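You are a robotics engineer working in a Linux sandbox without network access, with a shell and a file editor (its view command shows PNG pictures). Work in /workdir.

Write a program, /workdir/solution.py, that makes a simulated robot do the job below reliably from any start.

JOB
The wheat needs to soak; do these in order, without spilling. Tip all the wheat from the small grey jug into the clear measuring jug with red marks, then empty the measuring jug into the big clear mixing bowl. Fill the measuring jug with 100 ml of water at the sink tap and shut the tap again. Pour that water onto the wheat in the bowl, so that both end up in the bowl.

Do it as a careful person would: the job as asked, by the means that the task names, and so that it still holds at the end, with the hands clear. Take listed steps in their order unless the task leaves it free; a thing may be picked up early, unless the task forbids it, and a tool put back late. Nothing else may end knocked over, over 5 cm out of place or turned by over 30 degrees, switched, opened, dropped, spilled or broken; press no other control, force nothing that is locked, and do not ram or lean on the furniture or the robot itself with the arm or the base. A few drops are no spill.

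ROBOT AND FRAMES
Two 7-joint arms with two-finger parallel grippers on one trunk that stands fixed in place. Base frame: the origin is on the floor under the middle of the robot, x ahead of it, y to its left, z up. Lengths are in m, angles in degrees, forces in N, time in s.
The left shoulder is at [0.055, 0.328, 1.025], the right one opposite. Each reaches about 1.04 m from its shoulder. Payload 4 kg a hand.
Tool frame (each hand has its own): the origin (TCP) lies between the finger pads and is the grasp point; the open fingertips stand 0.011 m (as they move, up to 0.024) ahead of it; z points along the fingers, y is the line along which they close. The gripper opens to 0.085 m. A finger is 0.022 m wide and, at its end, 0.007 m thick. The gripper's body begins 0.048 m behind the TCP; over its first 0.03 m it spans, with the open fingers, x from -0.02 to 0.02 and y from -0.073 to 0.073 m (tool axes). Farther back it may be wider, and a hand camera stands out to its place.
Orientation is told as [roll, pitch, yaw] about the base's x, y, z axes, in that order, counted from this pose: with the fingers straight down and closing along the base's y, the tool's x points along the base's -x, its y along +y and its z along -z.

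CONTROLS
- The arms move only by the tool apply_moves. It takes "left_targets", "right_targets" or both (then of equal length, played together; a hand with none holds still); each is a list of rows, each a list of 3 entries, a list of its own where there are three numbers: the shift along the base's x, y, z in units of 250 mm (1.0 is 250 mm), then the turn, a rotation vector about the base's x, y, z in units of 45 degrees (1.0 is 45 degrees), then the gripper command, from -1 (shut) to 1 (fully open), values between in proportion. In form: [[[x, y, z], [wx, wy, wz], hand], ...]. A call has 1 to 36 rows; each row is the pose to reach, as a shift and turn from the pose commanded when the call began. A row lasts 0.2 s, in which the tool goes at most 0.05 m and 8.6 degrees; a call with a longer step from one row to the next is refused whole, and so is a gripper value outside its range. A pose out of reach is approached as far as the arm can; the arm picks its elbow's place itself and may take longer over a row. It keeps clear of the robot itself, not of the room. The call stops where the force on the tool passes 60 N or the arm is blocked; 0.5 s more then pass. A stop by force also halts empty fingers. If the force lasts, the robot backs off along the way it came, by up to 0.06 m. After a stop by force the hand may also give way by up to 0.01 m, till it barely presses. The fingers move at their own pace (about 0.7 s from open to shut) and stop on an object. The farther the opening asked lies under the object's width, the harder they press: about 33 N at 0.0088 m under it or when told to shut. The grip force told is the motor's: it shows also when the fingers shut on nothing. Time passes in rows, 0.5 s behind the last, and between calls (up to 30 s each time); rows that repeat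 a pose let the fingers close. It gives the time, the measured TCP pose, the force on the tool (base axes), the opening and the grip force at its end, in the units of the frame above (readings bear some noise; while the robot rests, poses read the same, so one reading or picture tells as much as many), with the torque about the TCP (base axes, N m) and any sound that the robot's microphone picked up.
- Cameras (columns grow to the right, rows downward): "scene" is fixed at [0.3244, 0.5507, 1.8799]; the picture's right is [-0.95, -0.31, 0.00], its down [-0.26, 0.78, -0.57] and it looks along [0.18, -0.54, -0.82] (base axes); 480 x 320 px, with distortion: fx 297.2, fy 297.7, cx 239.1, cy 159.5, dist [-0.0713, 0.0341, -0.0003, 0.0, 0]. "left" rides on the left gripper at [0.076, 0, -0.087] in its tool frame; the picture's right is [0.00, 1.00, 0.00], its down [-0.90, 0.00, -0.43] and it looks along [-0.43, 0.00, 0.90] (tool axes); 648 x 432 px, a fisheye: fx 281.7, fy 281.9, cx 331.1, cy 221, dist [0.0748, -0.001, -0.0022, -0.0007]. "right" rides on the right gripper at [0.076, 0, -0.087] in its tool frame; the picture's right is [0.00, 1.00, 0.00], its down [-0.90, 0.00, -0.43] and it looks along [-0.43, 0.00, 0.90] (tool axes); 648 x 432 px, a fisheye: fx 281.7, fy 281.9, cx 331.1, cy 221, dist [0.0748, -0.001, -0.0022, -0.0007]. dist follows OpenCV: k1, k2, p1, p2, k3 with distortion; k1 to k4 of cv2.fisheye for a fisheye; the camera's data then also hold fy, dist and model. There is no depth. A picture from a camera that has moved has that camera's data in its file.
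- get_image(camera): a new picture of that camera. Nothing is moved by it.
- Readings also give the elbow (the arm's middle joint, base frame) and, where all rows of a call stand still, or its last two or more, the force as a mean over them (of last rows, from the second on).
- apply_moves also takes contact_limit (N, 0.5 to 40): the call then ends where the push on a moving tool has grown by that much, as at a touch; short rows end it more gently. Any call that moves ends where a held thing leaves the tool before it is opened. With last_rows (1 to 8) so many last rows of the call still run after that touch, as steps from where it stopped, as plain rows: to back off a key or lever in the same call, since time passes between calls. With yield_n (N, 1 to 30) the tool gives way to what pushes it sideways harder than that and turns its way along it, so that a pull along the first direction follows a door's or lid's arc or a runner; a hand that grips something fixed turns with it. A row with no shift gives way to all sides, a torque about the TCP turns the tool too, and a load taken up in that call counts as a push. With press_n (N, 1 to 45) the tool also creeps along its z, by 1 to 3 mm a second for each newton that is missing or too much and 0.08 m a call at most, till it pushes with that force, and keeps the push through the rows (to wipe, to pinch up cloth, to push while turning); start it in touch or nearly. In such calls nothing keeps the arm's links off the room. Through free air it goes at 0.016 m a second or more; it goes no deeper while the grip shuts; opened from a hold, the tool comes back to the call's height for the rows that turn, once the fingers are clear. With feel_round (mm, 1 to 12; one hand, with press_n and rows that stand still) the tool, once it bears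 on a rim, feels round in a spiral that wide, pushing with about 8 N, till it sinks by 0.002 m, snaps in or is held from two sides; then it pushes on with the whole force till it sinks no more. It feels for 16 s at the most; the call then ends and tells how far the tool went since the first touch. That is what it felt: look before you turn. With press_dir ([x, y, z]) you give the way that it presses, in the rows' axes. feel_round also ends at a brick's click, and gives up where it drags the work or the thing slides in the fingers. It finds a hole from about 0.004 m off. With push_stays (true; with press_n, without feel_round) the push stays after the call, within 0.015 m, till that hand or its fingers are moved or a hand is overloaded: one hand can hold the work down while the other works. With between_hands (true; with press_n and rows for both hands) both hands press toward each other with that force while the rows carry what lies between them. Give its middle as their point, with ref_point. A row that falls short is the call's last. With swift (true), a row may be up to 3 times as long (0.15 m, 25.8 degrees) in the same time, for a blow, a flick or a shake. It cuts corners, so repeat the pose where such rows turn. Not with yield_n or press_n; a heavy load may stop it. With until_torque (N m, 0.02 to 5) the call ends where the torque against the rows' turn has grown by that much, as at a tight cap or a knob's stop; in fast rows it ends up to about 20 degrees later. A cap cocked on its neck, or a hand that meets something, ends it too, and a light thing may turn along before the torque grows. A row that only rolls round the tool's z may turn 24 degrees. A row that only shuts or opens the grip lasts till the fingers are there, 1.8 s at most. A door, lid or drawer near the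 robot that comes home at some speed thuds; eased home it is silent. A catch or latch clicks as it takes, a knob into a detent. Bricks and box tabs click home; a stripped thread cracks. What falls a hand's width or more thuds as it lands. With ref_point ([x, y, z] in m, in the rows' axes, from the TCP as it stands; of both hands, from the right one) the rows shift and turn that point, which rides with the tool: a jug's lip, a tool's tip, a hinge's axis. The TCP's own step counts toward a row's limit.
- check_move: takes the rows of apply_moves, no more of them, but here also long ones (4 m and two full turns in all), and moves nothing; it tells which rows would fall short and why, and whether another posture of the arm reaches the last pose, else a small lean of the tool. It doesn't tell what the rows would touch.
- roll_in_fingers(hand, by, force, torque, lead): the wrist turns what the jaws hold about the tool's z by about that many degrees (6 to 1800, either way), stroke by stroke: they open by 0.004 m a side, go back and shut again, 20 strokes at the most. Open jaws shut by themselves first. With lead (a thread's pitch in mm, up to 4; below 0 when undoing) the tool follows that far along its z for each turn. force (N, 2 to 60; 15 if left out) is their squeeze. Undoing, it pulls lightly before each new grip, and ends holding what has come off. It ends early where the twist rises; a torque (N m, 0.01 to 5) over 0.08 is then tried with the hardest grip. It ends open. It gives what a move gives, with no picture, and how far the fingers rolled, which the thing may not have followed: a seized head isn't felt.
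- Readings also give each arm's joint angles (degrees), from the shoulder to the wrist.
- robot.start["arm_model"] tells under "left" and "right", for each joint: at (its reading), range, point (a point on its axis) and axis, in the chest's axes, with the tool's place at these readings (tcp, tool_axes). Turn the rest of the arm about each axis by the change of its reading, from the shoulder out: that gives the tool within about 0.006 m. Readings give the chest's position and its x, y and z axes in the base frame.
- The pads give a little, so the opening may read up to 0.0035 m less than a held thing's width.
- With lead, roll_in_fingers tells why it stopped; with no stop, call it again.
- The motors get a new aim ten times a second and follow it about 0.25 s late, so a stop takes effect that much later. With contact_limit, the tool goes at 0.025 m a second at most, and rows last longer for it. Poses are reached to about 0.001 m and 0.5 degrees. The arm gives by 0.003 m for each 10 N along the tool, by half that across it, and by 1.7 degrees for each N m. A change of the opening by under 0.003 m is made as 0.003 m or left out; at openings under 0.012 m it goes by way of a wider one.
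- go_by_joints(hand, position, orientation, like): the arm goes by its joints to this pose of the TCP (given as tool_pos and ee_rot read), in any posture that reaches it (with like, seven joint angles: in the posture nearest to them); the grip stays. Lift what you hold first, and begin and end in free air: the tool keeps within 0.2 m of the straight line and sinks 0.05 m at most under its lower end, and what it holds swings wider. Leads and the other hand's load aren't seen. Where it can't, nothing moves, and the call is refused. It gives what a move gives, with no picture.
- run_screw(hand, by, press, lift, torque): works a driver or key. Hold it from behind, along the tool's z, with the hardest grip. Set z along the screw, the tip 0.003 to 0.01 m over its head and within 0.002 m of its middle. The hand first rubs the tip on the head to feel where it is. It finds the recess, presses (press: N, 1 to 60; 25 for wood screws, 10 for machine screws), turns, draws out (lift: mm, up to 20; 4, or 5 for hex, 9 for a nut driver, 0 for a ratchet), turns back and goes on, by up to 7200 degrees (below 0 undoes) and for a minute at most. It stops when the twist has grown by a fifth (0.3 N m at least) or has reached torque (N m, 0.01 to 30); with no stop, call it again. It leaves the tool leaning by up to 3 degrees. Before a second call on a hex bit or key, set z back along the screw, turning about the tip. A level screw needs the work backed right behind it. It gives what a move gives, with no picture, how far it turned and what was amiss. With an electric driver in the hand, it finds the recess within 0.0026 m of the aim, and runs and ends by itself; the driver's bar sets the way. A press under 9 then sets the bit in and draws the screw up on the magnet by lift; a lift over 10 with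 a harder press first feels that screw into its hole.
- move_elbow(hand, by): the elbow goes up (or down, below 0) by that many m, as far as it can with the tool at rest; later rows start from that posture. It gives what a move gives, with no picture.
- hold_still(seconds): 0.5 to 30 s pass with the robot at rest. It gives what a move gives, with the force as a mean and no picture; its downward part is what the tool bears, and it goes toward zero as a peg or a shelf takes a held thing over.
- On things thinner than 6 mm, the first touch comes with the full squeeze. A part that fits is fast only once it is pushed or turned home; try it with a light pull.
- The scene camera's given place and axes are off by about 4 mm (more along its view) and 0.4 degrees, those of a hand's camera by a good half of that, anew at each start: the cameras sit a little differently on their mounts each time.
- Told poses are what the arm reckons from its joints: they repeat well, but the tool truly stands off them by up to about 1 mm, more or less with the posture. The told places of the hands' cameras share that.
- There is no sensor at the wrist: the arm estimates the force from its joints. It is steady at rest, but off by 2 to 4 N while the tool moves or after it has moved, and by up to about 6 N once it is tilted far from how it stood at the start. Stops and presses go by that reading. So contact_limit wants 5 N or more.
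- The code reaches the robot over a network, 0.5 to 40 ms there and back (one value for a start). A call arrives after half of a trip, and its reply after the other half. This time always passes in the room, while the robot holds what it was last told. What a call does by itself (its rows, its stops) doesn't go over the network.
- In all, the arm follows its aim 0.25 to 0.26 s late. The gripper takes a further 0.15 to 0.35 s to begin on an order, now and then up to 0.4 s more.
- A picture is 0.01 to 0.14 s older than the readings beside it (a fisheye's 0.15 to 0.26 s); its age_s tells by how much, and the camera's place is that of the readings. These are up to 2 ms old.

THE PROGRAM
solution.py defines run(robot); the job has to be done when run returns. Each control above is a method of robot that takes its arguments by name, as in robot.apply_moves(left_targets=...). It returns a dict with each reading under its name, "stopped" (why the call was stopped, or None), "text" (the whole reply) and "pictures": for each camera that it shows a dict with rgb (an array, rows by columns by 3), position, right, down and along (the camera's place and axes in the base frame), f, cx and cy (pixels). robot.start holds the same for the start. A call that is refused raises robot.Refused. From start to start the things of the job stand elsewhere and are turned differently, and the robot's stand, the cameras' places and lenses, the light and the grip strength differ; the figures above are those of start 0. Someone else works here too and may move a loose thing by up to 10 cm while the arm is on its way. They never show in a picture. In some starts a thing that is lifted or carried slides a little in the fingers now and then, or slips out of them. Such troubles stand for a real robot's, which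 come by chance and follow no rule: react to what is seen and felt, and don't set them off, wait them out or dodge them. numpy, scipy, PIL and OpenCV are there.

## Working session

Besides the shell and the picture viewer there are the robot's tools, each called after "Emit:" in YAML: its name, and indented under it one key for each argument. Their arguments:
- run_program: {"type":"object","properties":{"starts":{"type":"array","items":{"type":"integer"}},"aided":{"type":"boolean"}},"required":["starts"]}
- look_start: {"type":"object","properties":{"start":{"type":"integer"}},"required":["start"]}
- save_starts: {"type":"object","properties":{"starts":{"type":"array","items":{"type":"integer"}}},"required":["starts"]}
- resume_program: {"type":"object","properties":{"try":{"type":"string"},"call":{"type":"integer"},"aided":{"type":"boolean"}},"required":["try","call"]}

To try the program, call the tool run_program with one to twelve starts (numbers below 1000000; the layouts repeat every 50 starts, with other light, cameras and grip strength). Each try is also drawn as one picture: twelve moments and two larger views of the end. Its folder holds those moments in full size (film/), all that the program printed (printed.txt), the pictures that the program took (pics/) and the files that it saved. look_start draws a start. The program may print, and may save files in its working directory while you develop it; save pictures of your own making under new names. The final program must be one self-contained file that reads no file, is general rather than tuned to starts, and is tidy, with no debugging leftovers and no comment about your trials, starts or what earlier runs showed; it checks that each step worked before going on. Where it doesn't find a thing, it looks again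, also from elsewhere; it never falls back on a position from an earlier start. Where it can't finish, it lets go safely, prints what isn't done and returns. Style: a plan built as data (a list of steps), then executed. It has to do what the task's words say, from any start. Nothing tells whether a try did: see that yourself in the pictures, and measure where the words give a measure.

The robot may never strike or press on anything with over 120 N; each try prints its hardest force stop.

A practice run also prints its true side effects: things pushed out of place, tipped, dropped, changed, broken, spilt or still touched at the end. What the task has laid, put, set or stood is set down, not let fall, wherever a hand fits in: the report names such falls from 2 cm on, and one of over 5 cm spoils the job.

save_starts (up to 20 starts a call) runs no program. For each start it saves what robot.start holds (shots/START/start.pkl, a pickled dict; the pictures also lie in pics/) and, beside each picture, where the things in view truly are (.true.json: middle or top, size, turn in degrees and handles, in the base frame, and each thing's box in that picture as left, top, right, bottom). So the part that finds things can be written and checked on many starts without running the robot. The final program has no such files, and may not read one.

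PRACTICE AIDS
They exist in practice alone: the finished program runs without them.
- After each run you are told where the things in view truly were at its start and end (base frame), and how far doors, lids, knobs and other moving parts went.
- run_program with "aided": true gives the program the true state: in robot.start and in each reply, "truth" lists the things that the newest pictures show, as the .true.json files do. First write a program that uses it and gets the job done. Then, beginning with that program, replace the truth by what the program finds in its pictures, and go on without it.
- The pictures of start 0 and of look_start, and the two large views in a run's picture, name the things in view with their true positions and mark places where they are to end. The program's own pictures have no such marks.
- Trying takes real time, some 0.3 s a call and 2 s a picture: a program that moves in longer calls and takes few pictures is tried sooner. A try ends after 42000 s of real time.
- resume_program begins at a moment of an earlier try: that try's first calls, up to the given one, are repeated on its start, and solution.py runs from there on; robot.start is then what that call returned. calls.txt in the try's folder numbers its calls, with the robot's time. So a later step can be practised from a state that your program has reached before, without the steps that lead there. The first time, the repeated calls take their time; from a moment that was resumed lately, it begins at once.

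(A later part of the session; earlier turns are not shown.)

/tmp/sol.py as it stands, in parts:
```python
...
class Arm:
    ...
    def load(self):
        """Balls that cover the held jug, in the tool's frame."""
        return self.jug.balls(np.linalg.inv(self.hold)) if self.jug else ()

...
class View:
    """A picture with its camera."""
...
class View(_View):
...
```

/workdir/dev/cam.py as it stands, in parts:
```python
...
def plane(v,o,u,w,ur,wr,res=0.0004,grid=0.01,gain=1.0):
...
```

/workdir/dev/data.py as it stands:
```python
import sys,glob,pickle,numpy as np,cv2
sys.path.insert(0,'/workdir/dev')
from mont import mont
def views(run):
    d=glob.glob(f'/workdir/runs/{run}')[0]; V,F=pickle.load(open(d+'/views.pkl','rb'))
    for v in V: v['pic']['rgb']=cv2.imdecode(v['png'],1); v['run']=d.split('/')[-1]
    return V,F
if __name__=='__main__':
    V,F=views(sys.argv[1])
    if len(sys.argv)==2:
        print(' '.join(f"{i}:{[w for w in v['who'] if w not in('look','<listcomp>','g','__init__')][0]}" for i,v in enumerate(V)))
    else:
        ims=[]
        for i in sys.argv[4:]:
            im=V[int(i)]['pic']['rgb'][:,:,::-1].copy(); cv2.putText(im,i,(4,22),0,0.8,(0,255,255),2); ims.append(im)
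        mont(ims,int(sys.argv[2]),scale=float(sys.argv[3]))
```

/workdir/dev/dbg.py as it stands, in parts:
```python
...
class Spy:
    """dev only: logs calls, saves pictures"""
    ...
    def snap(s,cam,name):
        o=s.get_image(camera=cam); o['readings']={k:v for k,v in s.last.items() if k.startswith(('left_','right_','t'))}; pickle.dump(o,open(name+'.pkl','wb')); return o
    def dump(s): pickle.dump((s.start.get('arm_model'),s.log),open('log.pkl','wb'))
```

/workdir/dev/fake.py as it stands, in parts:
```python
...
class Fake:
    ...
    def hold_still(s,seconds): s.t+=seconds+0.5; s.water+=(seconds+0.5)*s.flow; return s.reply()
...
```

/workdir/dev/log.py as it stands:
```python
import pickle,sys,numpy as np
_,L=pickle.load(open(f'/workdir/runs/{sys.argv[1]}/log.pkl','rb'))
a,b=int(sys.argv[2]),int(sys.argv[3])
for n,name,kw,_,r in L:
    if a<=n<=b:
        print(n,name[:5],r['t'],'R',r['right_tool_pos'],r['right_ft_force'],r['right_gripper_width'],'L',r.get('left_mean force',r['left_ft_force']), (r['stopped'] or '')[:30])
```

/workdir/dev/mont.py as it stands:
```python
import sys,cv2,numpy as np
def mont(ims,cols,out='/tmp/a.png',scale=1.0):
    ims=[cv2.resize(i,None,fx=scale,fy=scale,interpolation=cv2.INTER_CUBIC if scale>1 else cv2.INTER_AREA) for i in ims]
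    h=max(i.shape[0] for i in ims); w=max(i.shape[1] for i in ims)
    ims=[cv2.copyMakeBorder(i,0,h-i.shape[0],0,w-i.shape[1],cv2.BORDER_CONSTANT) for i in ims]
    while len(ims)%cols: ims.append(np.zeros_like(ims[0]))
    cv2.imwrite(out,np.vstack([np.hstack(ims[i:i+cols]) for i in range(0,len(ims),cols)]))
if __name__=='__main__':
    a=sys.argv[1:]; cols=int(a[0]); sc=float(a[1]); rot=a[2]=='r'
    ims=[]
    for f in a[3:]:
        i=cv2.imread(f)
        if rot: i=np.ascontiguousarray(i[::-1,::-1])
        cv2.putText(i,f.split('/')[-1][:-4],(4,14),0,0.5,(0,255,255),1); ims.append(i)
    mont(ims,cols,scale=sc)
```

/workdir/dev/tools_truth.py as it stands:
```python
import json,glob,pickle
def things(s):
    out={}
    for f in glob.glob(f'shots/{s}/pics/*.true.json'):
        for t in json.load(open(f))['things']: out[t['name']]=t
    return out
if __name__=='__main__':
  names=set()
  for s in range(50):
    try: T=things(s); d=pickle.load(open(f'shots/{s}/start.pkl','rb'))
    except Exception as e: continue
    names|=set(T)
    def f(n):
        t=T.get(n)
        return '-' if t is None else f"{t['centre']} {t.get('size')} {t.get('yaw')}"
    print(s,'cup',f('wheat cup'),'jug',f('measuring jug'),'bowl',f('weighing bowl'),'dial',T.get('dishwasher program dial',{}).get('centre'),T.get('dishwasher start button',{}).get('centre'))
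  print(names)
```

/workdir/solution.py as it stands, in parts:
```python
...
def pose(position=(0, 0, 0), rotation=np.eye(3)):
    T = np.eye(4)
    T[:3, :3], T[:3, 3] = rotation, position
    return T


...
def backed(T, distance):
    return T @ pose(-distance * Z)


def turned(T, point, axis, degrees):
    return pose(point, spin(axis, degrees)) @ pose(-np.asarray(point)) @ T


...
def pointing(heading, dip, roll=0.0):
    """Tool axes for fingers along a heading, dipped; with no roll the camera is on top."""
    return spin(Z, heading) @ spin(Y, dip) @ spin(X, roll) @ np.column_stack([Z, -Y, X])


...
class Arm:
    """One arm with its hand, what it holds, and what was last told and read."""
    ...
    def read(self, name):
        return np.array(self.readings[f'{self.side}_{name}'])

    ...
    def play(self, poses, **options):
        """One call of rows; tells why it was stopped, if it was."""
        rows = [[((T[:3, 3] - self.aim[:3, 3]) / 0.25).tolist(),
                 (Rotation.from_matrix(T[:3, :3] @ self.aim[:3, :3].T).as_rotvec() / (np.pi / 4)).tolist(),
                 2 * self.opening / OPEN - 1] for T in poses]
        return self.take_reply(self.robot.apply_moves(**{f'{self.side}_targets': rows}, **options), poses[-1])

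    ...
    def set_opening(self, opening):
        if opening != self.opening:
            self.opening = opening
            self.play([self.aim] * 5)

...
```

View /tmp/a.png

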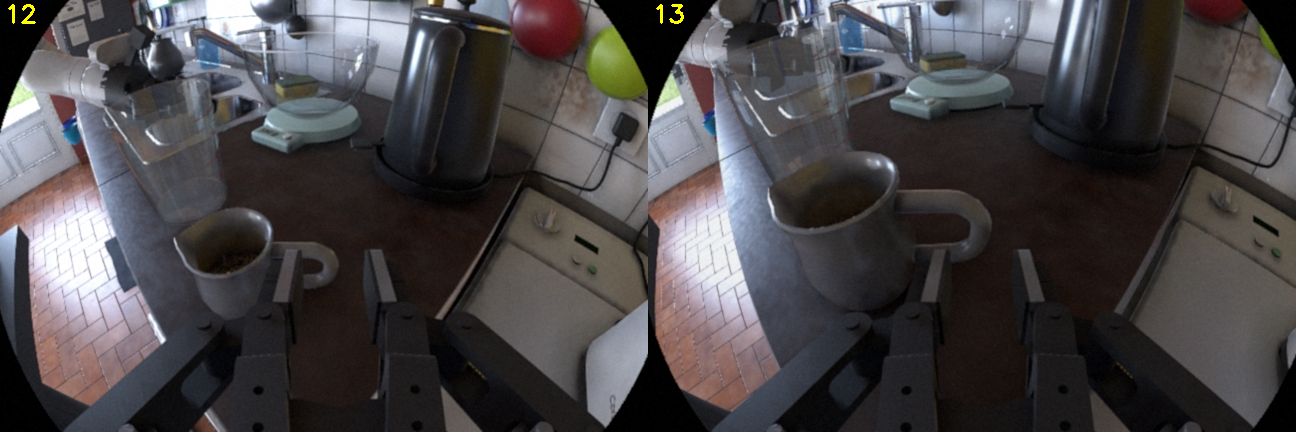

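```bash
cd /workdir; cat > /tmp/l3.py <<'E'
import pickle,sys,numpy as np,glob
for d in sorted(glob.glob('/workdir/runs/01[134]*')):
    try: _,L=pickle.load(open(d+'/log.pkl','rb'))
    except Exception as e: print(d,e); continue
    print(d)
    on=False
    for e in L:
        n,name,kw,_,r=e[:5]
        if 'right_gripper_width' not in r: continue
        rows=kw.get('right_targets')
        if rows and 0.017<r['right_gripper_width']<0.0195 and r['right_tool_pos'][2]>1.04 and r['right_tool_pos'][1]>0.05 and r['right_tool_pos'][2]<1.09:
            print('  ',n,'row',np.round(np.array(rows[-1][0])*250,1)[2],'R',r['right_tool_pos'],r['right_ft_force'],r['right_joint angles'][1:4])
E
python /tmp/l3.py; python - <<'E'
import pickle,collections,sys
sys.path.insert(0,'/workdir/dev')
from tools_truth import things
c=collections.defaultdict(list)
for n in range(50):
    t=things(n); b=t['weighing bowl']['centre']; c[(round(b[0]-0.29,2),round(b[1]+0.11,2))].append(n)
for k in sorted(c): print(k,c[k])
s=pickle.load(open('/workdir/shots/0/start.pkl','rb')); print(s['arm_model']['right'])
E
```

```text
/workdir/runs/011_start4
   17 row 0.0 R [0.8124, 0.2097, 1.055] [-2.9, -1.9, 0.6] [60.8, -1.1, 62.8]
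   20 row 4.0 R [0.8125, 0.2098, 1.0596] [-4.3, -2.7, -0.1] [60.4, -1.1, 62.7]
   24 row 3.0 R [0.8125, 0.2099, 1.06] [-4.0, -2.3, -2.1] [60.2, -1.1, 62.7]
   28 row 3.0 R [0.8133, 0.2098, 1.0634] [-1.4, -1.8, -4.3] [60.0, -1.1, 62.4]
   32 row 3.0 R [0.813, 0.2098, 1.0661] [-0.5, -1.2, -3.6] [59.8, -1.1, 62.5]
   36 row 3.0 R [0.8141, 0.2093, 1.0702] [-2.0, -1.3, -3.8] [59.5, -1.0, 62.3]
   40 row -8.0 R [0.8126, 0.2102, 1.0657] [-3.8, -0.3, 3.8] [60.0, -1.2, 62.6]
   43 row -4.0 R [0.8124, 0.2096, 1.0609] [-4.9, -1.4, 3.7] [60.3, -1.3, 62.8]
   46 row -4.0 R [0.812, 0.2096, 1.0556] [-4.3, -1.5, 4.1] [60.7, -1.4, 62.9]
   49 row -4.0 R [0.812, 0.2096, 1.052] [-4.6, -1.6, 4.1] [61.0, -1.5, 63.0]
   52 row -4.0 R [0.8119, 0.2094, 1.0512] [-4.9, -2.1, 5.2] [61.2, -1.5, 63.0]
   55 row -4.0 R [0.8121, 0.2099, 1.05] [-4.9, -1.8, 7.4] [61.5, -1.5, 62.9]
   58 row 12.0 R [0.8121, 0.2094, 1.0547] [-4.0, -1.9, 0.6] [60.8, -1.5, 62.9]
/workdir/runs/013_start11
   103 row 0.0 R [0.9135, 0.1091, 1.0545] [0.4, -1.4, -1.8] [64.3, -4.4, 55.2]
   105 row 11.5 R [0.9137, 0.1092, 1.0611] [1.2, -1.5, -7.4] [63.6, -4.3, 55.0]
   110 row 4.2 R [0.9137, 0.1093, 1.0627] [0.9, -1.8, -6.4] [63.4, -4.2, 55.0]
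   115 row 6.7 R [0.914, 0.1095, 1.0643] [1.0, -2.7, -6.7] [63.1, -4.0, 54.8]
   127 row -36.4 R [0.9127, 0.1096, 1.0497] [-0.8, -0.3, 1.8] [64.9, -3.5, 55.5]
   128 row 0.0 R [0.9127, 0.1096, 1.0496] [-1.0, -0.5, 2.0] [64.9, -3.5, 55.5]
   129 row -5.0 R [0.9128, 0.1096, 1.0492] [-1.0, -0.8, 5.0] [65.1, -3.5, 55.4]
   130 row 17.0 R [0.913, 0.1092, 1.0534] [-0.4, -0.6, -2.8] [64.3, -3.5, 55.4]
/workdir/runs/013_start2
   105 row 0.0 R [0.8131, 0.1093, 1.0548] [1.3, 5.6, 1.2] [54.2, -6.0, 79.7]
   107 row 11.5 R [0.8141, 0.1088, 1.0644] [2.4, 4.9, -4.3] [53.2, -6.0, 79.4]
   118 row -25.5 R [0.8126, 0.1104, 1.0491] [-0.3, 4.9, 9.1] [55.2, -6.4, 79.7]
   119 row 0.0 R [0.8126, 0.1104, 1.049] [-0.1, 5.1, 9.1] [55.2, -6.4, 79.7]
   121 row 17.0 R [0.8136, 0.1093, 1.0527] [1.7, 4.9, 3.0] [54.5, -6.4, 79.6]
/workdir/runs/014_start0
   115 row 0.0 R [0.8135, 0.2093, 1.0554] [0.0, -2.6, -1.7] [61.4, -7.5, 62.3]
   117 row 11.5 R [0.8139, 0.2091, 1.0639] [2.4, -2.9, -9.2] [60.5, -7.5, 62.2]
   129 row -25.5 R [0.8125, 0.2102, 1.0506] [0.3, -2.8, 4.3] [62.2, -7.8, 62.5]
   130 row 0.0 R [0.8125, 0.2102, 1.0506] [0.5, -2.6, 4.3] [62.2, -7.9, 62.5]
   131 row -5.0 R [0.8126, 0.2102, 1.0503] [0.0, -3.0, 7.4] [62.3, -7.9, 62.5]
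   132 row 17.0 R [0.813, 0.2089, 1.0524] [-0.7, -3.1, -1.3] [61.5, -6.5, 62.6]
/workdir/runs/014_start1
   132 row 0.0 R [0.7632, 0.1594, 1.0549] [1.0, -1.5, 2.1] [53.3, -3.7, 81.8]
   134 row 11.5 R [0.7643, 0.1594, 1.0637] [2.7, -0.9, -3.6] [52.3, -3.7, 81.5]
   144 row -25.5 R [0.7624, 0.1604, 1.0488] [-1.1, -1.3, 8.0] [54.3, -4.0, 81.8]
   145 row 0.0 R [0.7624, 0.1604, 1.0488] [-1.0, -1.2, 8.0] [54.3, -4.0, 81.8]
   147 row 17.0 R [0.7631, 0.1597, 1.0525] [0.1, -1.5, 0.7] [53.5, -2.9, 81.8]
/workdir/runs/014_start19
   107 row 0.0 R [0.8132, 0.209, 1.0543] [0.7, -0.6, -0.6] [61.4, -7.0, 62.5]
   109 row 11.5 R [0.8144, 0.2092, 1.0639] [3.3, -0.2, -6.4] [60.5, -6.9, 62.1]
   122 row -25.5 R [0.8125, 0.2101, 1.0498] [0.2, 1.5, 4.3] [62.2, -7.2, 62.5]
   123 row 0.0 R [0.8125, 0.2101, 1.0498] [0.6, 1.8, 4.4] [62.2, -7.2, 62.6]
   125 row 17.0 R [0.8135, 0.2087, 1.0526] [1.0, 0.4, -0.3] [61.6, -7.3, 62.5]
/workdir/runs/014_start25
   108 row 0.0 R [0.7634, 0.1594, 1.0554] [-0.5, 1.8, 0.2] [53.3, -3.6, 81.7]
   110 row 11.5 R [0.7641, 0.1595, 1.0641] [2.0, 4.5, -6.5] [52.3, -3.6, 81.4]
   124 row -25.5 R [0.7624, 0.1602, 1.0504] [-0.2, 3.1, 8.9] [54.2, -3.9, 81.8]
   125 row 0.0 R [0.7624, 0.1601, 1.0503] [-0.2, 2.9, 8.8] [54.2, -3.9, 81.8]
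   127 row 17.0 R [0.7631, 0.1588, 1.0525] [-0.9, 1.5, -0.2] [53.5, -3.9, 81.9]
/workdir/runs/014_start30
/workdir/runs/014_start6
   108 row 0.0 R [0.9132, 0.2094, 1.0548] [-0.2, -3.1, 0.0] [73.9, 4.5, 31.9]
   110 row 11.5 R [0.9135, 0.2093, 1.0603] [0.7, -3.8, -4.0] [73.4, 4.7, 31.6]
   115 row 5.5 R [0.9132, 0.2096, 1.0606] [-0.1, -4.1, -3.8] [73.3, 4.8, 31.5]
   120 row 10.8 R [0.9135, 0.2098, 1.061] [0.1, -2.7, -3.6] [73.1, 5.0, 31.3]
   125 row -41.8 R [0.913, 0.2094, 1.0503] [1.3, -2.1, 3.3] [74.5, 3.7, 32.1]
   126 row -5.0 R [0.913, 0.2094, 1.0501] [1.6, -1.5, 6.3] [74.6, 3.6, 32.0]
   127 row 17.0 R [0.9133, 0.2089, 1.0527] [1.4, -2.5, -1.6] [74.0, 3.8, 32.1]
(0.42, -0.09) [15, 32]
(0.42, -0.04) [1, 25, 27, 40, 48]
(0.47, -0.09) [2, 5, 8, 9, 10, 14, 16, 17, 22, 28, 29, 34, 38, 42, 44, 46]
(0.47, -0.04) [7, 13, 20, 26, 43]
(0.47, 0.01) [0, 4, 19, 23, 24, 31, 33, 37, 39, 41, 45, 47]
(0.57, -0.09) [11, 12, 49]
(0.57, 0.01) [3, 6, 18, 21, 30, 35, 36]
{'at': [-107.81, -17.94, -80.06, 89.87, -17.7, 93.21, -152.78], 'range': [[-175.0, 175.0], [-126.0, 126.0], [-175.0, 175.0], [2.0, 145.0], [-175.0, 175.0], [-117.0, 117.0], [-175.0, 175.0]], 'point': [[0.06, -0.33, -0.1284], [0.0549, -0.3284, 0.0], [0.0686, -0.2647, 0.2001], [0.0913, -0.1976, 0.3984], [0.2792, -0.2875, 0.408], [0.3734, -0.3358, 0.4138], [0.3733, -0.3356, 0.2464]], 'axis': [[0.0, 0.0, 1.0], [0.9521, -0.3058, 0.0], [-0.0942, -0.2933, -0.9514], [0.451, 0.8394, -0.3034], [-0.8877, 0.457, -0.0553], [0.4577, 0.8891, 0.0002], [0.0005, -0.0005, 1.0]], 'slides': [False, False, False, False, False, False, False], 'tcp': [0.3733, -0.3355, 0.1043], 'tool_axes': [[-1.0, 0.0002, 0.0005], [0.0002, 1.0, 0.0005], [-0.0005, 0.0005, -1.0]]}
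```

```bash
cd /workdir
cat > /tmp/l4.py <<'E'
import pickle,sys,numpy as np,glob
for d,true in (('013_start2',103),('013_start11',115),('014_start0',107),('014_start1',95),('014_start19',101),('014_start25',103)):
    _,L=pickle.load(open('/workdir/runs/'+d+'/log.pkl','rb'))
    H=[i for i,e in enumerate(L) if e[1]=='hold_still']
    print(d,true); F0=None
    out=[]
    for e in L[H[0]-1:H[-1]+1]:
        r=e[4]; F=np.array(r.get('left_mean force',r['left_ft_force']))
        if F0 is None: F0=F; t0=r['t']
        out.append(f"{e[1][0]}{r['t']-t0:.1f}:{-(F-F0)[2]/0.00981:.0f}({(F-F0)[0]*100:.0f},{(F-F0)[1]*100:.0f})")
    print(' '.join(out))
E
python /tmp/l4.py; cat dev/exp_tap.py dev/exp_common.py dev/dbg.py
```

```text
013_start2 103
a0.0:-0(0,0) h1.0:1(-1,4) a2.0:12(-29,18) h3.0:15(-3,3) h4.0:27(-3,3) h5.0:28(-1,2) h6.0:37(-1,1) h7.0:46(-4,-1) h8.0:52(-4,-1) h9.0:61(-2,1) h10.0:72(-3,1) h11.0:85(-4,-3) h12.0:96(-7,-4) a13.1:94(-9,8) a14.0:109(-8,-4) a14.9:114(-9,-12) a15.8:114(-19,-12) a17.7:101(-19,9) h18.7:98(-20,10) h19.7:98(-21,11) h20.8:98(-23,11) h21.8:100(-23,13) h22.8:100(-22,13)
013_start11 115
a0.0:-0(0,0) h1.0:-1(-1,-3) a1.9:-1(-4,-9) h2.9:1(1,-5) h3.9:4(3,-4) h5.0:6(2,-4) h6.0:9(-1,-6) a6.9:19(-4,-9) h7.9:19(-5,-9) h8.9:24(-6,-10) h9.9:24(-5,-13) h10.9:21(-7,-15) a11.8:30(-4,-19) h12.9:36(-5,-14) h13.9:41(-5,-15) h14.9:46(-7,-15) h15.9:52(-6,-17) h16.9:57(-4,-16) h17.9:65(-4,-14) h18.9:72(-3,-13) h19.9:78(-1,-16) h21.0:87(1,-16) h22.0:96(1,-14) h23.0:103(2,-16) a24.3:121(6,-29) a25.2:124(5,-33) a26.1:121(6,-29) a27.2:121(-4,-29) a29.1:125(1,-29) h30.1:125(-1,-28) h31.1:128(-2,-26) h32.1:131(0,-25) h33.1:129(-1,-25) h34.1:129(-4,-25)
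014_start0 107
a0.0:-0(0,0) h1.0:-0(0,0) a2.0:16(2,-13) h3.0:27(5,-17) h4.0:40(6,-16) h5.0:41(7,-18) h6.1:49(7,-19) h7.1:56(8,-20) h8.1:65(8,-20) h9.1:74(8,-22) h10.2:83(10,-22) h11.2:92(9,-21) h12.2:100(7,-22) h13.2:107(6,-20) a14.7:77(-48,57) a15.7:77(-40,57) a16.6:77(-38,67) a17.6:77(-38,67) a19.5:77(-42,57) h20.5:76(-42,55) h21.5:77(-43,55) h22.6:77(-44,57) h23.6:78(-44,56) h24.6:78(-44,55)
014_start1 95
a0.0:-0(0,0) h1.0:-1(-2,0) a1.9:-2(5,-10) h2.9:4(-1,-1) h3.9:16(-3,-4) h4.9:19(-3,-4) h5.9:187(166,-53) h6.9:236(197,-67) h7.9:249(197,-69) h9.0:260(196,-67) h10.0:270(196,-69) h11.0:280(197,-69) a12.3:294(195,-50) a13.2:298(199,-65) a14.1:294(195,-60) a15.0:304(205,-60) a16.9:299(196,-67) h17.9:297(195,-67) h18.9:298(196,-68) h19.9:297(198,-67) h20.9:296(198,-67) h21.9:296(197,-67)
014_start19 101
a0.0:-0(0,0) h1.1:-1(0,0) a2.0:-14(3,-10) h3.0:4(3,2) h4.0:13(0,0) h5.1:16(-1,3) h6.1:25(1,0) h7.1:113(38,-89) h8.1:123(37,-88) h9.2:128(38,-92) h10.2:139(39,-90) h11.2:142(39,-90) h12.3:153(39,-90) h13.3:160(38,-87) h14.3:171(37,-86) a15.2:169(73,-100) a16.2:183(65,-103) a17.1:149(63,-120) a18.0:169(53,-100) a20.0:171(52,-94) h21.0:170(55,-93) h22.0:171(57,-93) h23.0:173(59,-91) h24.1:172(59,-90) h25.1:168(58,-90)
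014_start25 103
a0.0:-0(0,0) h1.0:-0(-1,2) a1.9:-5(-1,-2) h2.9:5(-2,5) h3.9:14(-3,5) h4.9:19(-2,5) h5.9:24(-2,5) h6.9:30(-2,4) h7.9:37(-3,3) h8.9:45(-4,4) h9.9:46(17,-8) h10.9:47(44,-24) h12.0:54(42,-25) h13.0:61(41,-26) h14.0:70(41,-27) h15.0:77(42,-27) a16.3:56(69,-42) a17.2:59(62,-38) a18.1:56(59,-32) a19.0:66(59,-42) a20.9:55(62,-36) h21.9:54(63,-35) h22.9:54(64,-37) h23.9:54(64,-37) h24.9:55(64,-38) h26.0:54(66,-36)
def run(robot):
    np.set_printoptions(precision=4,suppress=True,linewidth=200)
    robot=Spy(robot)
    try: job(robot)
    except Exception:
        import traceback; print(traceback.format_exc())
    finally: robot.dump(); print('\n'*3000)
def job(robot):
    rd=dict(robot.start)
    L,R=Arm(robot,'left',rd),Arm(robot,'right',rd); L.grip=-1.0; R.grip=2*0.035/0.085-1
    corner=np.array([0.47,0.01]); K=np.append(corner,0)
    def push(*poses,**kw):
        R.play(poses,**kw); R.aim=poses[-1]
    def weigh(tag,s=0.5,pic=False):
        o=robot.hold_still(seconds=s); rd.update(o)
        ang=''
        if pic:
            t=robot.snap('right',tag+'R')['truth']; ang=[x['now'] for x in t if x['name']=='kitchen tap']
        print(tag,o['t'],'L',o['left_mean force'],o['left_torque'],'R',o['right_mean force'],o['right_torque'],'cmd z',round(R.aim[2,3],4),o['right_tool_pos'],o['right_ee_rot'],o['right_gripper_width'],ang)
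    R.set_grip(0.03)
    g=backed(pose(K+[0.345,0.20,1.055],pointing(22,0,90)),0.002)
    R.follow(backed(g,0.05),g,step=0.012); weigh('at')
    for d in (8,11,14,17,20,25):
        push(shifted(g,-0.001*d*Z)); weigh(f'down{d}')
    print(rd['text'])
    push(shifted(g,-0.01*Z),g); R.set_grip(0.018); weigh('fork',pic=True)
    for d in (4,7,10,13,16):
        push(shifted(g,0.001*d*Z)); weigh(f'up{d}',pic=True); weigh(f'up{d}')
    for d in (8,4,0,-4,-8,-12):
        push(shifted(g,0.001*d*Z)); weigh(f'dn{d}',pic=True)
    push(g); weigh('free',2,pic=True); weigh('free',2);  weigh('free',2)
    print(robot.n)
CUP=dict(off=0.0155,bar=np.array([0.072,0,0.041]),lip=np.array([-0.046,0,0.076]),r=0.0345,h=0.076,
  tops=[pose([0,0,0.045],pointing(180,90,f)) for f in (0,180)],open=0.085)
JUG=dict(off=0.0185,bar=np.array([0.099,0,0.095]),lip=np.array([-0.068,0,0.145]),r=0.06,h=0.145,
  tops=[pose(spin(Z,s)@[0.058,0,0.13],spin(Z,s)@spin(Y,4)@pointing(90,90,f)) for s in (90,-90) for f in (0,180)],open=0.04)
def truth_of(T,name,v):
    t=[t for t in T if t['name']==name][0]; c=np.array(t['centre'])-v['off']*bearing(t['yaw']); return standing(c[0],c[1],t['yaw'])
def hook(v,side,dip=18): return backed(pose(v['bar'],pointing(side,dip)),0.004)
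def pour_path(v,H,target,rim,toward,reach,tilts,inset,lowest=0.015):
    u=bearing(toward); R=spin(Z,toward+180); out=[]
    for t in tilts:
        a=np.radians(t); h=lowest+(min(v['h']*np.cos(a),(reach-inset)/max(np.tan(a),1e-3)) if t<90 else 0)+0.015*np.sin(a)*np.clip((120-t)/40,0,1)+0.01*(t<60)
        Rt=spin(np.cross(Z,u),t)@R
        out.append(pose(np.array([*target,rim+h])-inset*u-Rt@v['lip'],Rt)@H)
    return out
def post(T,v): return (T[0,3],T[1,3],v['r']+0.003,COUNTER,COUNTER+v['h'])
def others(arm):
    c,r=arm.chain.balls(arm.joints[None]); return np.column_stack([c[0],r])
def show(a,tag): print(tag,'t',a.readings['t'],'q',a.read('joint angles'),'w',a.read('gripper_width'),a.read('gripper_force'),'F',a.read('ft_force'),a.read('torque'))

import pickle
class Spy:
    """dev only: logs calls, saves pictures"""
    def __init__(s,r): s.r=r; s.start=r.start; s.Refused=r.Refused; s.log=[]; s.last=dict(r.start); s.n=0
    def __getattr__(s,name):
        f=getattr(s.r,name)
        def call(**kw):
            out=f(**kw); s.n+=1
            if name!='get_image' and name!='check_move':
                keep={k:v for k,v in out.items() if k not in('pictures','truth','text')}
                s.log.append((s.n,name,kw,{k:v for k,v in s.last.items() if k.startswith(('left_','right_'))},keep)); s.last.update(keep)
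                extra=[l for l in out['text'].split('\n') if not l.startswith(('t:','left_','right_','chest','left joints','right joints'))]
                if extra: print(f'  [{s.n} t={out["t"]}]',' | '.join(extra)[:400])
            return out
        return call
    def snap(s,cam,name):
        o=s.get_image(camera=cam); o['readings']={k:v for k,v in s.last.items() if k.startswith(('left_','right_','t'))}; pickle.dump(o,open(name+'.pkl','wb')); return o
    def dump(s): pickle.dump((s.start.get('arm_model'),s.log),open('log.pkl','wb'))
```

```bash
cd /workdir; cat dev/am4.py | cut -c1-300; cat > dev/mkexp.py <<'E'
"""mkexp.py START body.py : solution.py = parts + body, with the arm model of that start embedded (for resume_program)"""
import sys,pickle,glob
s=pickle.load(open(f'/workdir/shots/{int(sys.argv[1])%50}/start.pkl','rb'))
src=''.join(open(f).read() for f in sorted(glob.glob('/workdir/dev/p[1-9]_*.py')))
src+=open('/workdir/dev/dbg.py').read()+f"\nAM={s['arm_model']!r}\n"+open(sys.argv[2]).read()+'''
def run(robot):
    np.set_printoptions(precision=4,suppress=True,linewidth=200)
    robot=Spy(robot); robot.start=dict(robot.start); robot.start.setdefault('arm_model',AM)
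    try: job(robot)
    except Exception:
        import traceback; print(traceback.format_exc())
    finally: robot.dump(); print('\\n'*3000)
'''
compile(src,'s','exec'); open('/workdir/solution.py','w').write(src)
E
cat > dev/exp_pinch.py <<'E'
def job(robot):
    rd=dict(robot.start)
    L,R=Arm(robot,'left',rd),Arm(robot,'right',rd); L.opening=0.0; R.opening=0.018
    K=np.array([0.57,0.01,0])
    def weigh(tag,s=0.5,pic=True):
        o=robot.hold_still(seconds=s); rd.update(o)
        ang=''
        if pic:
            t=robot.snap('right',tag+'R')['truth']; ang=[x['now'] for x in t if x['name']=='kitchen tap']
        print(tag,o['t'],'L',o['left_mean force'],'R',o['right_mean force'],o['right_torque'],'cmd z',round(R.aim[2,3],4),o['right_tool_pos'],o['right_ee_rot'],o['right_gripper_width'],o['right_gripper_force'],ang)
    g=backed(pose(K+[0.345,0.20,1.055],pointing(22,0,90)),0.002); R.aim=g
    P=K+[0.43,0.20,1.03]
    weigh('fork')
    R.play([turned(g,P,Y,-1)]*2); weigh('low')
    R.set_opening(0.0); weigh('pinch')
    for a in (1,3,5,7):
        R.play([turned(g,P,Y,a)]*2); weigh(f'up{a}'); weigh(f'up{a}',pic=False); weigh(f'up{a}')
    for a in (3,0,-2,-4):
        R.play([turned(g,P,Y,a)]*2); weigh(f'dn{a}')
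    R.play([turned(g,P,Y,-1)]*2); weigh('back')
    R.set_opening(0.03); weigh('free'); weigh('free')
E
python dev/mkexp.py 6 dev/exp_pinch.py
```

```text
AM4={'left': {'at': [-106.37, -14.52, -83.37, 89.83, -14.47, 91.76, -157.23], 'range': [[-175.0, 175.0], [-126.0, 126.0], [-175.0, 175.0], [2.0, 145.0], [-175.0, 175.0], [-117.0, 117.0], [-175.0, 175.0]], 'point': [[0.06, 0.33, -0.1284], [0.0548, 0.3285, 0.0], [0.0636, 0.2761, 0.2037], [0.0809, 0.21
```

Emit:
resume_program:
  try: "014_start6"
  call: 108
  aided: true

```text
start 6: the program ran to its end; ended at 277 s after 52 calls; force stops 0; side effects: none; picture: runs/015_start6/film.png
truly, at the start (base frame, m): wheat cup middle [0.592, -0.344, 0.941], turned 49.0 degrees; measuring jug middle [0.563, -0.137, 0.975], turned -129.0 degrees; weighing bowl middle [0.86, -0.1, 0.996], turned -90.0 degrees; dishwasher start button middle [0.482, -0.4, 0.771], slid to -0.0 (shut 0.0, open 0.002); dishwasher program dial middle [0.473, -0.15, 0.777], turned to 0.0 degrees (shut 0.0, open 240.0)
truly, at the end (base frame, m): wheat cup middle [0.577, -0.344, 0.941], turned -41.0 degrees; measuring jug middle [0.829, 0.347, 0.911], turned 82.0 degrees; weighing bowl middle [0.86, -0.1, 0.996], turned -90.0 degrees; kitchen tap spout middle [0.925, 0.254, 1.009], turned to 0.6 degrees (shut -15.0, open 55.0); kitchen tap middle [0.977, 0.21, 1.041], turned to 0.0 degrees (shut 0.0, open 28.0); lunch plate middle [0.78, 0.41, 0.768], turned -111.0 degrees; ladle middle [1.06, 0.185, 1.195], turned 0.0 degrees; steel sieve middle [1.051, 0.3, 1.215], turned -180.0 degrees; sponge middle [0.975, 0.08, 0.919]; soap dispenser middle [0.99, 0.615, 0.978], turned -140.0 degrees; scrubbing pad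 middle [1.066, 0.105, 1.262], turned 82.0 degrees; soap pump middle [0.982, 0.624, 1.092], slid to -0.0 (shut 0.0, open 0.013); black jug middle [0.846, 0.767, 0.975], turned -50.0 degrees; spatula middle [1.019, -0.063, 1.218], turned -91.0 degrees; kitchen scale middle [0.849, -0.102, 0.917], turned -82.0 degrees; hanging cup middle [1.035, -0.1, 1.243], turned -90.0 degrees
truly, parts that move: dishwasher start button slides from 0 (shut) to 2 (open) mm: -0 at the start, -0 to -0 on the way, -0 at the end; dishwasher program dial turns from 0 (shut) to 240 (open) degrees: 0 at the start, 0 to 0 on the way, 0 at the end; right lower cupboard flap turns from 0 (shut) to 85 (open) degrees: 0 at the start, 0 to 0 on the way, 0 at the end; kettle lid turns from 0 (shut) to 82 (open) degrees: -0 at the start, -0 to -0 on the way, -0 at the end; kettle switch turns from 0 (shut) to 14 (open) degrees: 0 at the start, 0 to 0 on the way, 0 at the end; tare button slides from 0 (shut) to 3 (open) mm: -0 at the start, -0 to -0 on the way, -0 at the end; dishwasher power button slides from 0 (shut) to 2 (open) mm: -0 at the start, -0 to -0 on the way, -0 at the end; toaster lever slides from 0 (shut) to 70 (open) mm: -0 at the start, -0 to -0 on the way, -0 at the end
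```

```bash
cd /workdir; grep . runs/015_start6/printed.txt | cut -c1-250
```

```text
fork 240.5 L [-2.47, 0.3, -1.14] R [-0.19, -3.01, 0.07] [0.0, 0.3, 0.97] cmd z 1.055 [0.9133, 0.2097, 1.0549] [-89.9, 0.1, 112.1] 0.0177 0.1 [-0.0]
low 242.5 L [-2.47, 0.3, -1.13] R [0.97, -3.46, -0.25] [-0.09, 0.2, 1.07] cmd z 1.0535 [0.9122, 0.2096, 1.0536] [-91.0, 0.2, 112.1] 0.0177 0.0 [-0.0]
pinch 245.8 L [-2.49, 0.29, -1.13] R [1.9, -2.9, 1.35] [-0.12, 0.61, 1.12] cmd z 1.0535 [0.9122, 0.2098, 1.055] [-90.6, 0.0, 112.1] 0.0087 42.8 [-0.0]
up1 247.8 L [-2.52, 0.44, -1.08] R [-1.18, -4.18, -0.02] [-0.2, 0.11, 0.75] cmd z 1.0565 [0.9126, 0.2094, 1.0559] [-89.2, -0.3, 112.0] 0.0087 42.7 [0.4]
up1 248.8 L [-2.52, 0.44, -1.08] R [-1.28, -4.12, -0.37] [-0.15, 0.1, 1.23] cmd z 1.0565 [0.9127, 0.2094, 1.0559] [-89.1, -0.3, 112.1] 0.0087 43.1 
up1 249.9 L [-2.52, 0.45, -1.06] R [-1.32, -4.03, -0.62] [-0.29, 0.2, 0.89] cmd z 1.0565 [0.9127, 0.2094, 1.056] [-89.1, -0.3, 112.1] 0.0087 43.2 [0.5]
up3 251.9 L [-1.9, 0.05, -0.97] R [-1.12, -1.52, -1.84] [-0.16, 0.04, 0.81] cmd z 1.0595 [0.9134, 0.2098, 1.0596] [-87.1, -1.0, 112.1] 0.0087 42.8 [2.7]
up3 253.0 L [-1.91, 0.04, -1.02] R [-1.46, -1.82, -1.86] [-0.22, 0.07, 1.04] cmd z 1.0595 [0.9134, 0.2098, 1.0596] [-87.1, -1.0, 112.1] 0.0087 43.1 
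up3 254.0 L [-1.89, 0.05, -1.07] R [-1.88, -2.13, -1.91] [-0.14, 0.01, 0.95] cmd z 1.0595 [0.9134, 0.2098, 1.0596] [-87.1, -1.0, 112.1] 0.0087 42.5 [2.7]
up5 256.0 L [-1.65, 0.16, -1.04] R [-3.03, -2.91, -1.85] [-0.21, 0.04, 0.84] cmd z 1.0625 [0.9148, 0.2097, 1.0622] [-85.3, -1.7, 112.0] 0.0087 42.8 [4.6]
up5 257.1 L [-1.62, 0.17, -1.13] R [-2.51, -2.53, -1.79] [-0.19, 0.09, 0.8] cmd z 1.0625 [0.9148, 0.2097, 1.0622] [-85.3, -1.7, 112.0] 0.0087 42.3 
up5 258.1 L [-1.63, 0.18, -1.22] R [-2.33, -2.37, -1.77] [-0.19, 0.06, 0.85] cmd z 1.0625 [0.9148, 0.2097, 1.0622] [-85.3, -1.8, 112.0] 0.0087 43.0 [4.7]
up7 260.2 L [-1.75, 0.11, -1.39] R [-3.31, -2.84, -1.57] [-0.34, 0.14, 0.73] cmd z 1.0654 [0.9157, 0.21, 1.0654] [-83.4, -2.5, 111.9] 0.0087 43.3 [6.7]
up7 261.3 L [-1.72, 0.1, -1.52] R [-3.4, -2.8, -1.47] [-0.23, 0.16, 0.71] cmd z 1.0654 [0.9158, 0.21, 1.0654] [-83.4, -2.6, 111.9] 0.0087 43.0 
up7 262.3 L [-1.73, 0.1, -1.66] R [-3.08, -2.55, -1.41] [-0.25, 0.18, 0.71] cmd z 1.0654 [0.9158, 0.21, 1.0655] [-83.4, -2.6, 111.9] 0.0087 42.4 [6.7]
dn3 264.7 L [-1.79, 0.44, -1.75] R [-2.48, -2.26, 0.16] [-0.02, 0.38, 0.95] cmd z 1.0595 [0.9144, 0.2096, 1.061] [-86.7, -1.5, 112.2] 0.0087 42.8 [4.0]
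dn0 266.7 L [-1.35, 0.62, -2.3] R [-2.95, -3.6, 1.35] [-0.07, 0.38, 1.28] cmd z 1.055 [0.9124, 0.2098, 1.0555] [-89.9, -0.2, 112.2] 0.0087 42.6 [0.4]
dn-2 268.8 L [-1.39, 0.96, -2.28] R [2.27, 0.01, 2.62] [-0.01, 1.12, 1.42] cmd z 1.052 [0.9124, 0.2096, 1.0549] [-90.7, 0.2, 112.2] 0.0091 43.1 [-0.0]
dn-4 270.8 L [-1.21, 1.09, -1.97] R [3.46, 0.98, 5.69] [-0.11, 1.94, 1.35] cmd z 1.0489 [0.9124, 0.2088, 1.0547] [-91.3, 0.3, 112.8] 0.0097 41.8 [-0.0]
back 272.8 L [-1.27, 1.05, -1.79] R [-0.87, -1.09, 1.79] [-0.14, 0.76, 1.32] cmd z 1.0535 [0.9123, 0.2094, 1.0548] [-90.5, 0.0, 112.1] 0.0087 43.0 [-0.0]
free 276.2 L [-1.27, 1.03, -1.78] R [2.28, -2.8, 1.13] [-0.06, 0.53, 0.96] cmd z 1.0535 [0.9123, 0.2093, 1.0548] [-90.4, 0.0, 112.1] 0.0296 0.0 [0.0]
free 277.3 L [-1.26, 1.05, -1.78] R [2.31, -2.81, 1.13] [-0.06, 0.53, 0.99] cmd z 1.0535 [0.9123, 0.2093, 1.0548] [-90.4, 0.0, 112.1] 0.0296 0.2 [0.0]
```

```bash
cd /workdir
cat dev/tools_truth.py; python - <<'E'
import sys; sys.path.insert(0,'/workdir/dev')
from tools_truth import things
from data import views
import collections
c=collections.Counter()
for n in range(50):
    t=things(n)
    c[tuple((k,t[k].get('now')) for k in ('kitchen tap spout','kitchen tap') if k in t)]+=1
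print(c)
for r in ('014_start0','014_start1','014_start6','014_start19','014_start25'):
    V,F=views(r); print(r,[(i,t['now']) for i,v in enumerate(V) for t in v['truth'] or [] if t['name']=='kitchen tap spout'])
E
```

```text
import json,glob,pickle
def things(s):
    out={}
    for f in glob.glob(f'shots/{s}/pics/*.true.json'):
        for t in json.load(open(f))['things']: out[t['name']]=t
    return out
if __name__=='__main__':
  names=set()
  for s in range(50):
    try: T=things(s); d=pickle.load(open(f'shots/{s}/start.pkl','rb'))
    except Exception as e: continue
    names|=set(T)
    def f(n):
        t=T.get(n)
        return '-' if t is None else f"{t['centre']} {t.get('size')} {t.get('yaw')}"
    print(s,'cup',f('wheat cup'),'jug',f('measuring jug'),'bowl',f('weighing bowl'),'dial',T.get('dishwasher program dial',{}).get('centre'),T.get('dishwasher start button',{}).get('centre'))
  print(names)
Counter({(): 45, (('kitchen tap spout', -0.0),): 5})
014_start0 [(12, -0.0), (13, -0.0), (19, -0.0), (20, -0.0), (21, -0.0), (22, -0.0), (23, -0.0), (24, -0.0), (25, -0.0), (26, -0.0), (27, -0.0), (28, -0.0), (29, -0.0), (30, -0.0), (31, -0.0)]
014_start1 [(0, -0.0), (1, -0.0), (10, -0.0), (11, -0.0), (12, -0.0), (13, -0.0), (14, -0.0), (15, -0.0), (16, -0.0), (22, -0.0), (23, -0.0), (24, -0.0), (25, -0.0), (26, -0.0), (27, -0.0), (28, -0.0), (29, -0.1), (30, -0.1), (31, -0.1), (32, -0.1), (33, -0.1), (34, -0.1)]
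014_start6 [(10, -0.0), (11, -0.0), (17, -0.0), (18, -0.0), (19, -0.0), (20, -0.0), (21, -0.0), (22, -0.0), (23, -0.0)]
014_start19 [(7, -0.0), (8, -0.0), (10, -0.0), (11, -0.0), (12, -0.0), (16, -0.0), (17, -0.0), (18, -0.0), (19, -0.0), (20, -0.0), (21, -0.0), (22, -0.0), (23, -0.0), (24, -0.0), (25, -0.0), (26, -0.0), (27, -0.0), (28, -0.0), (29, -0.0)]
014_start25 [(0, -0.0), (1, -0.0), (10, -0.0), (11, -0.0), (12, -0.0), (16, -0.0), (17, -0.0), (18, -0.0), (19, -0.0), (20, -0.0), (21, -0.0), (22, -0.0), (23, -0.0), (24, -0.0), (25, -0.0), (26, -0.0), (27, -0.0), (28, -0.0), (29, -0.0)]
```

```bash
cd /workdir; cat > /tmp/h.py <<'E'
import sys; sys.path.insert(0,'/workdir/dev')
from data import *; from cam import View,plane
ims=[]
for r,i in (('014_start30',13),('014_start0',None),('014_start6',13),('014_start19',None)):
    V,F=views(r)
    if i is None:
        c=[f for f in F if f[0]=='confirm' and f[2]=='grey jug' and len(f[1])==2]; i=c[-1][1][-1]
    v=V[i]; t=[t for t in v['truth'] if t['name']=='wheat cup'][0]; a=np.radians(t['yaw']); u=np.array([np.cos(a),np.sin(a),0]); n=np.array([-u[1],u[0],0])
    o=np.array(t['centre'])-0.0155*u; o[2]=0.903; print(r,i,t)
    ims.append(plane(View(v['pic']),o-0.006*n,u,[0,0,1],(0.02,0.09),(0,0.08),res=0.00018,gain=2.2))
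mont(ims,4)
E
python /tmp/h.py
```

```text
014_start30 13 {'name': 'wheat cup', 'centre': [0.581, -0.341, 0.941], 'size': [0.123, 0.072, 0.076], 'yaw': -46.0, 'tilt': 0, 'foot_top_z': [0.903, 0.979]}
014_start0 15 {'name': 'wheat cup', 'centre': [0.48, -0.341, 0.941], 'size': [0.123, 0.072, 0.076], 'yaw': -45.0, 'tilt': 0, 'foot_top_z': [0.903, 0.979]}
014_start6 13 {'name': 'wheat cup', 'centre': [0.583, -0.339, 0.941], 'size': [0.123, 0.072, 0.076], 'yaw': -38.0, 'tilt': 0, 'foot_top_z': [0.903, 0.979]}
014_start19 13 {'name': 'wheat cup', 'centre': [0.481, -0.341, 0.941], 'size': [0.123, 0.072, 0.076], 'yaw': -45.0, 'tilt': 0, 'foot_top_z': [0.903, 0.979]}
```

View /tmp/a.png

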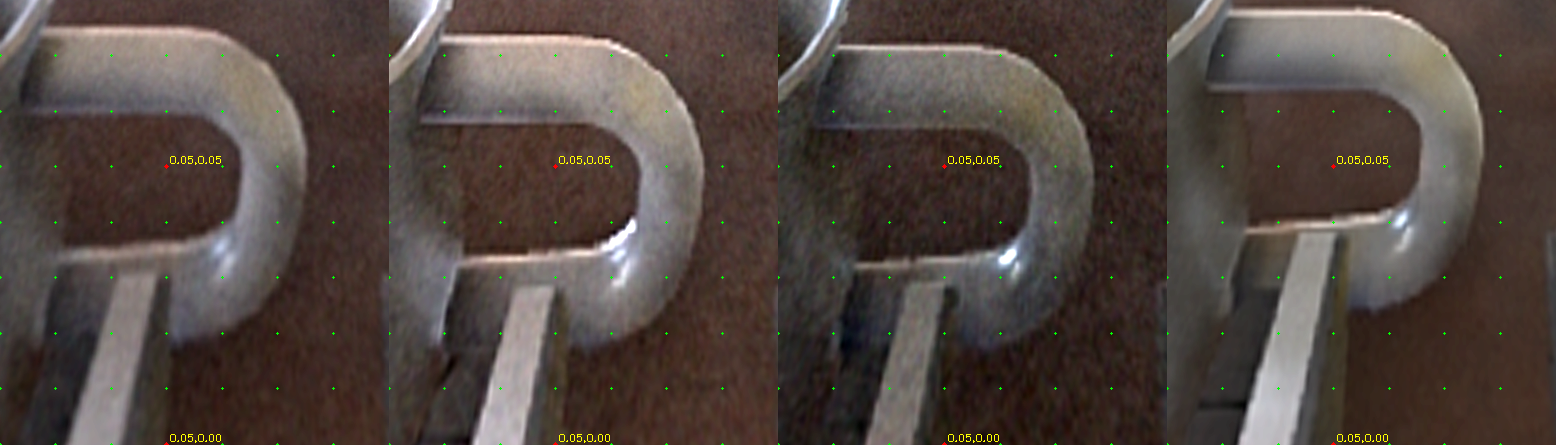

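```bash
cd /workdir; python dev/data.py 014_start6 3 0.8 0 1 2 3 4 5 6 7 8 9 10 11
```

```text
(no output)
```

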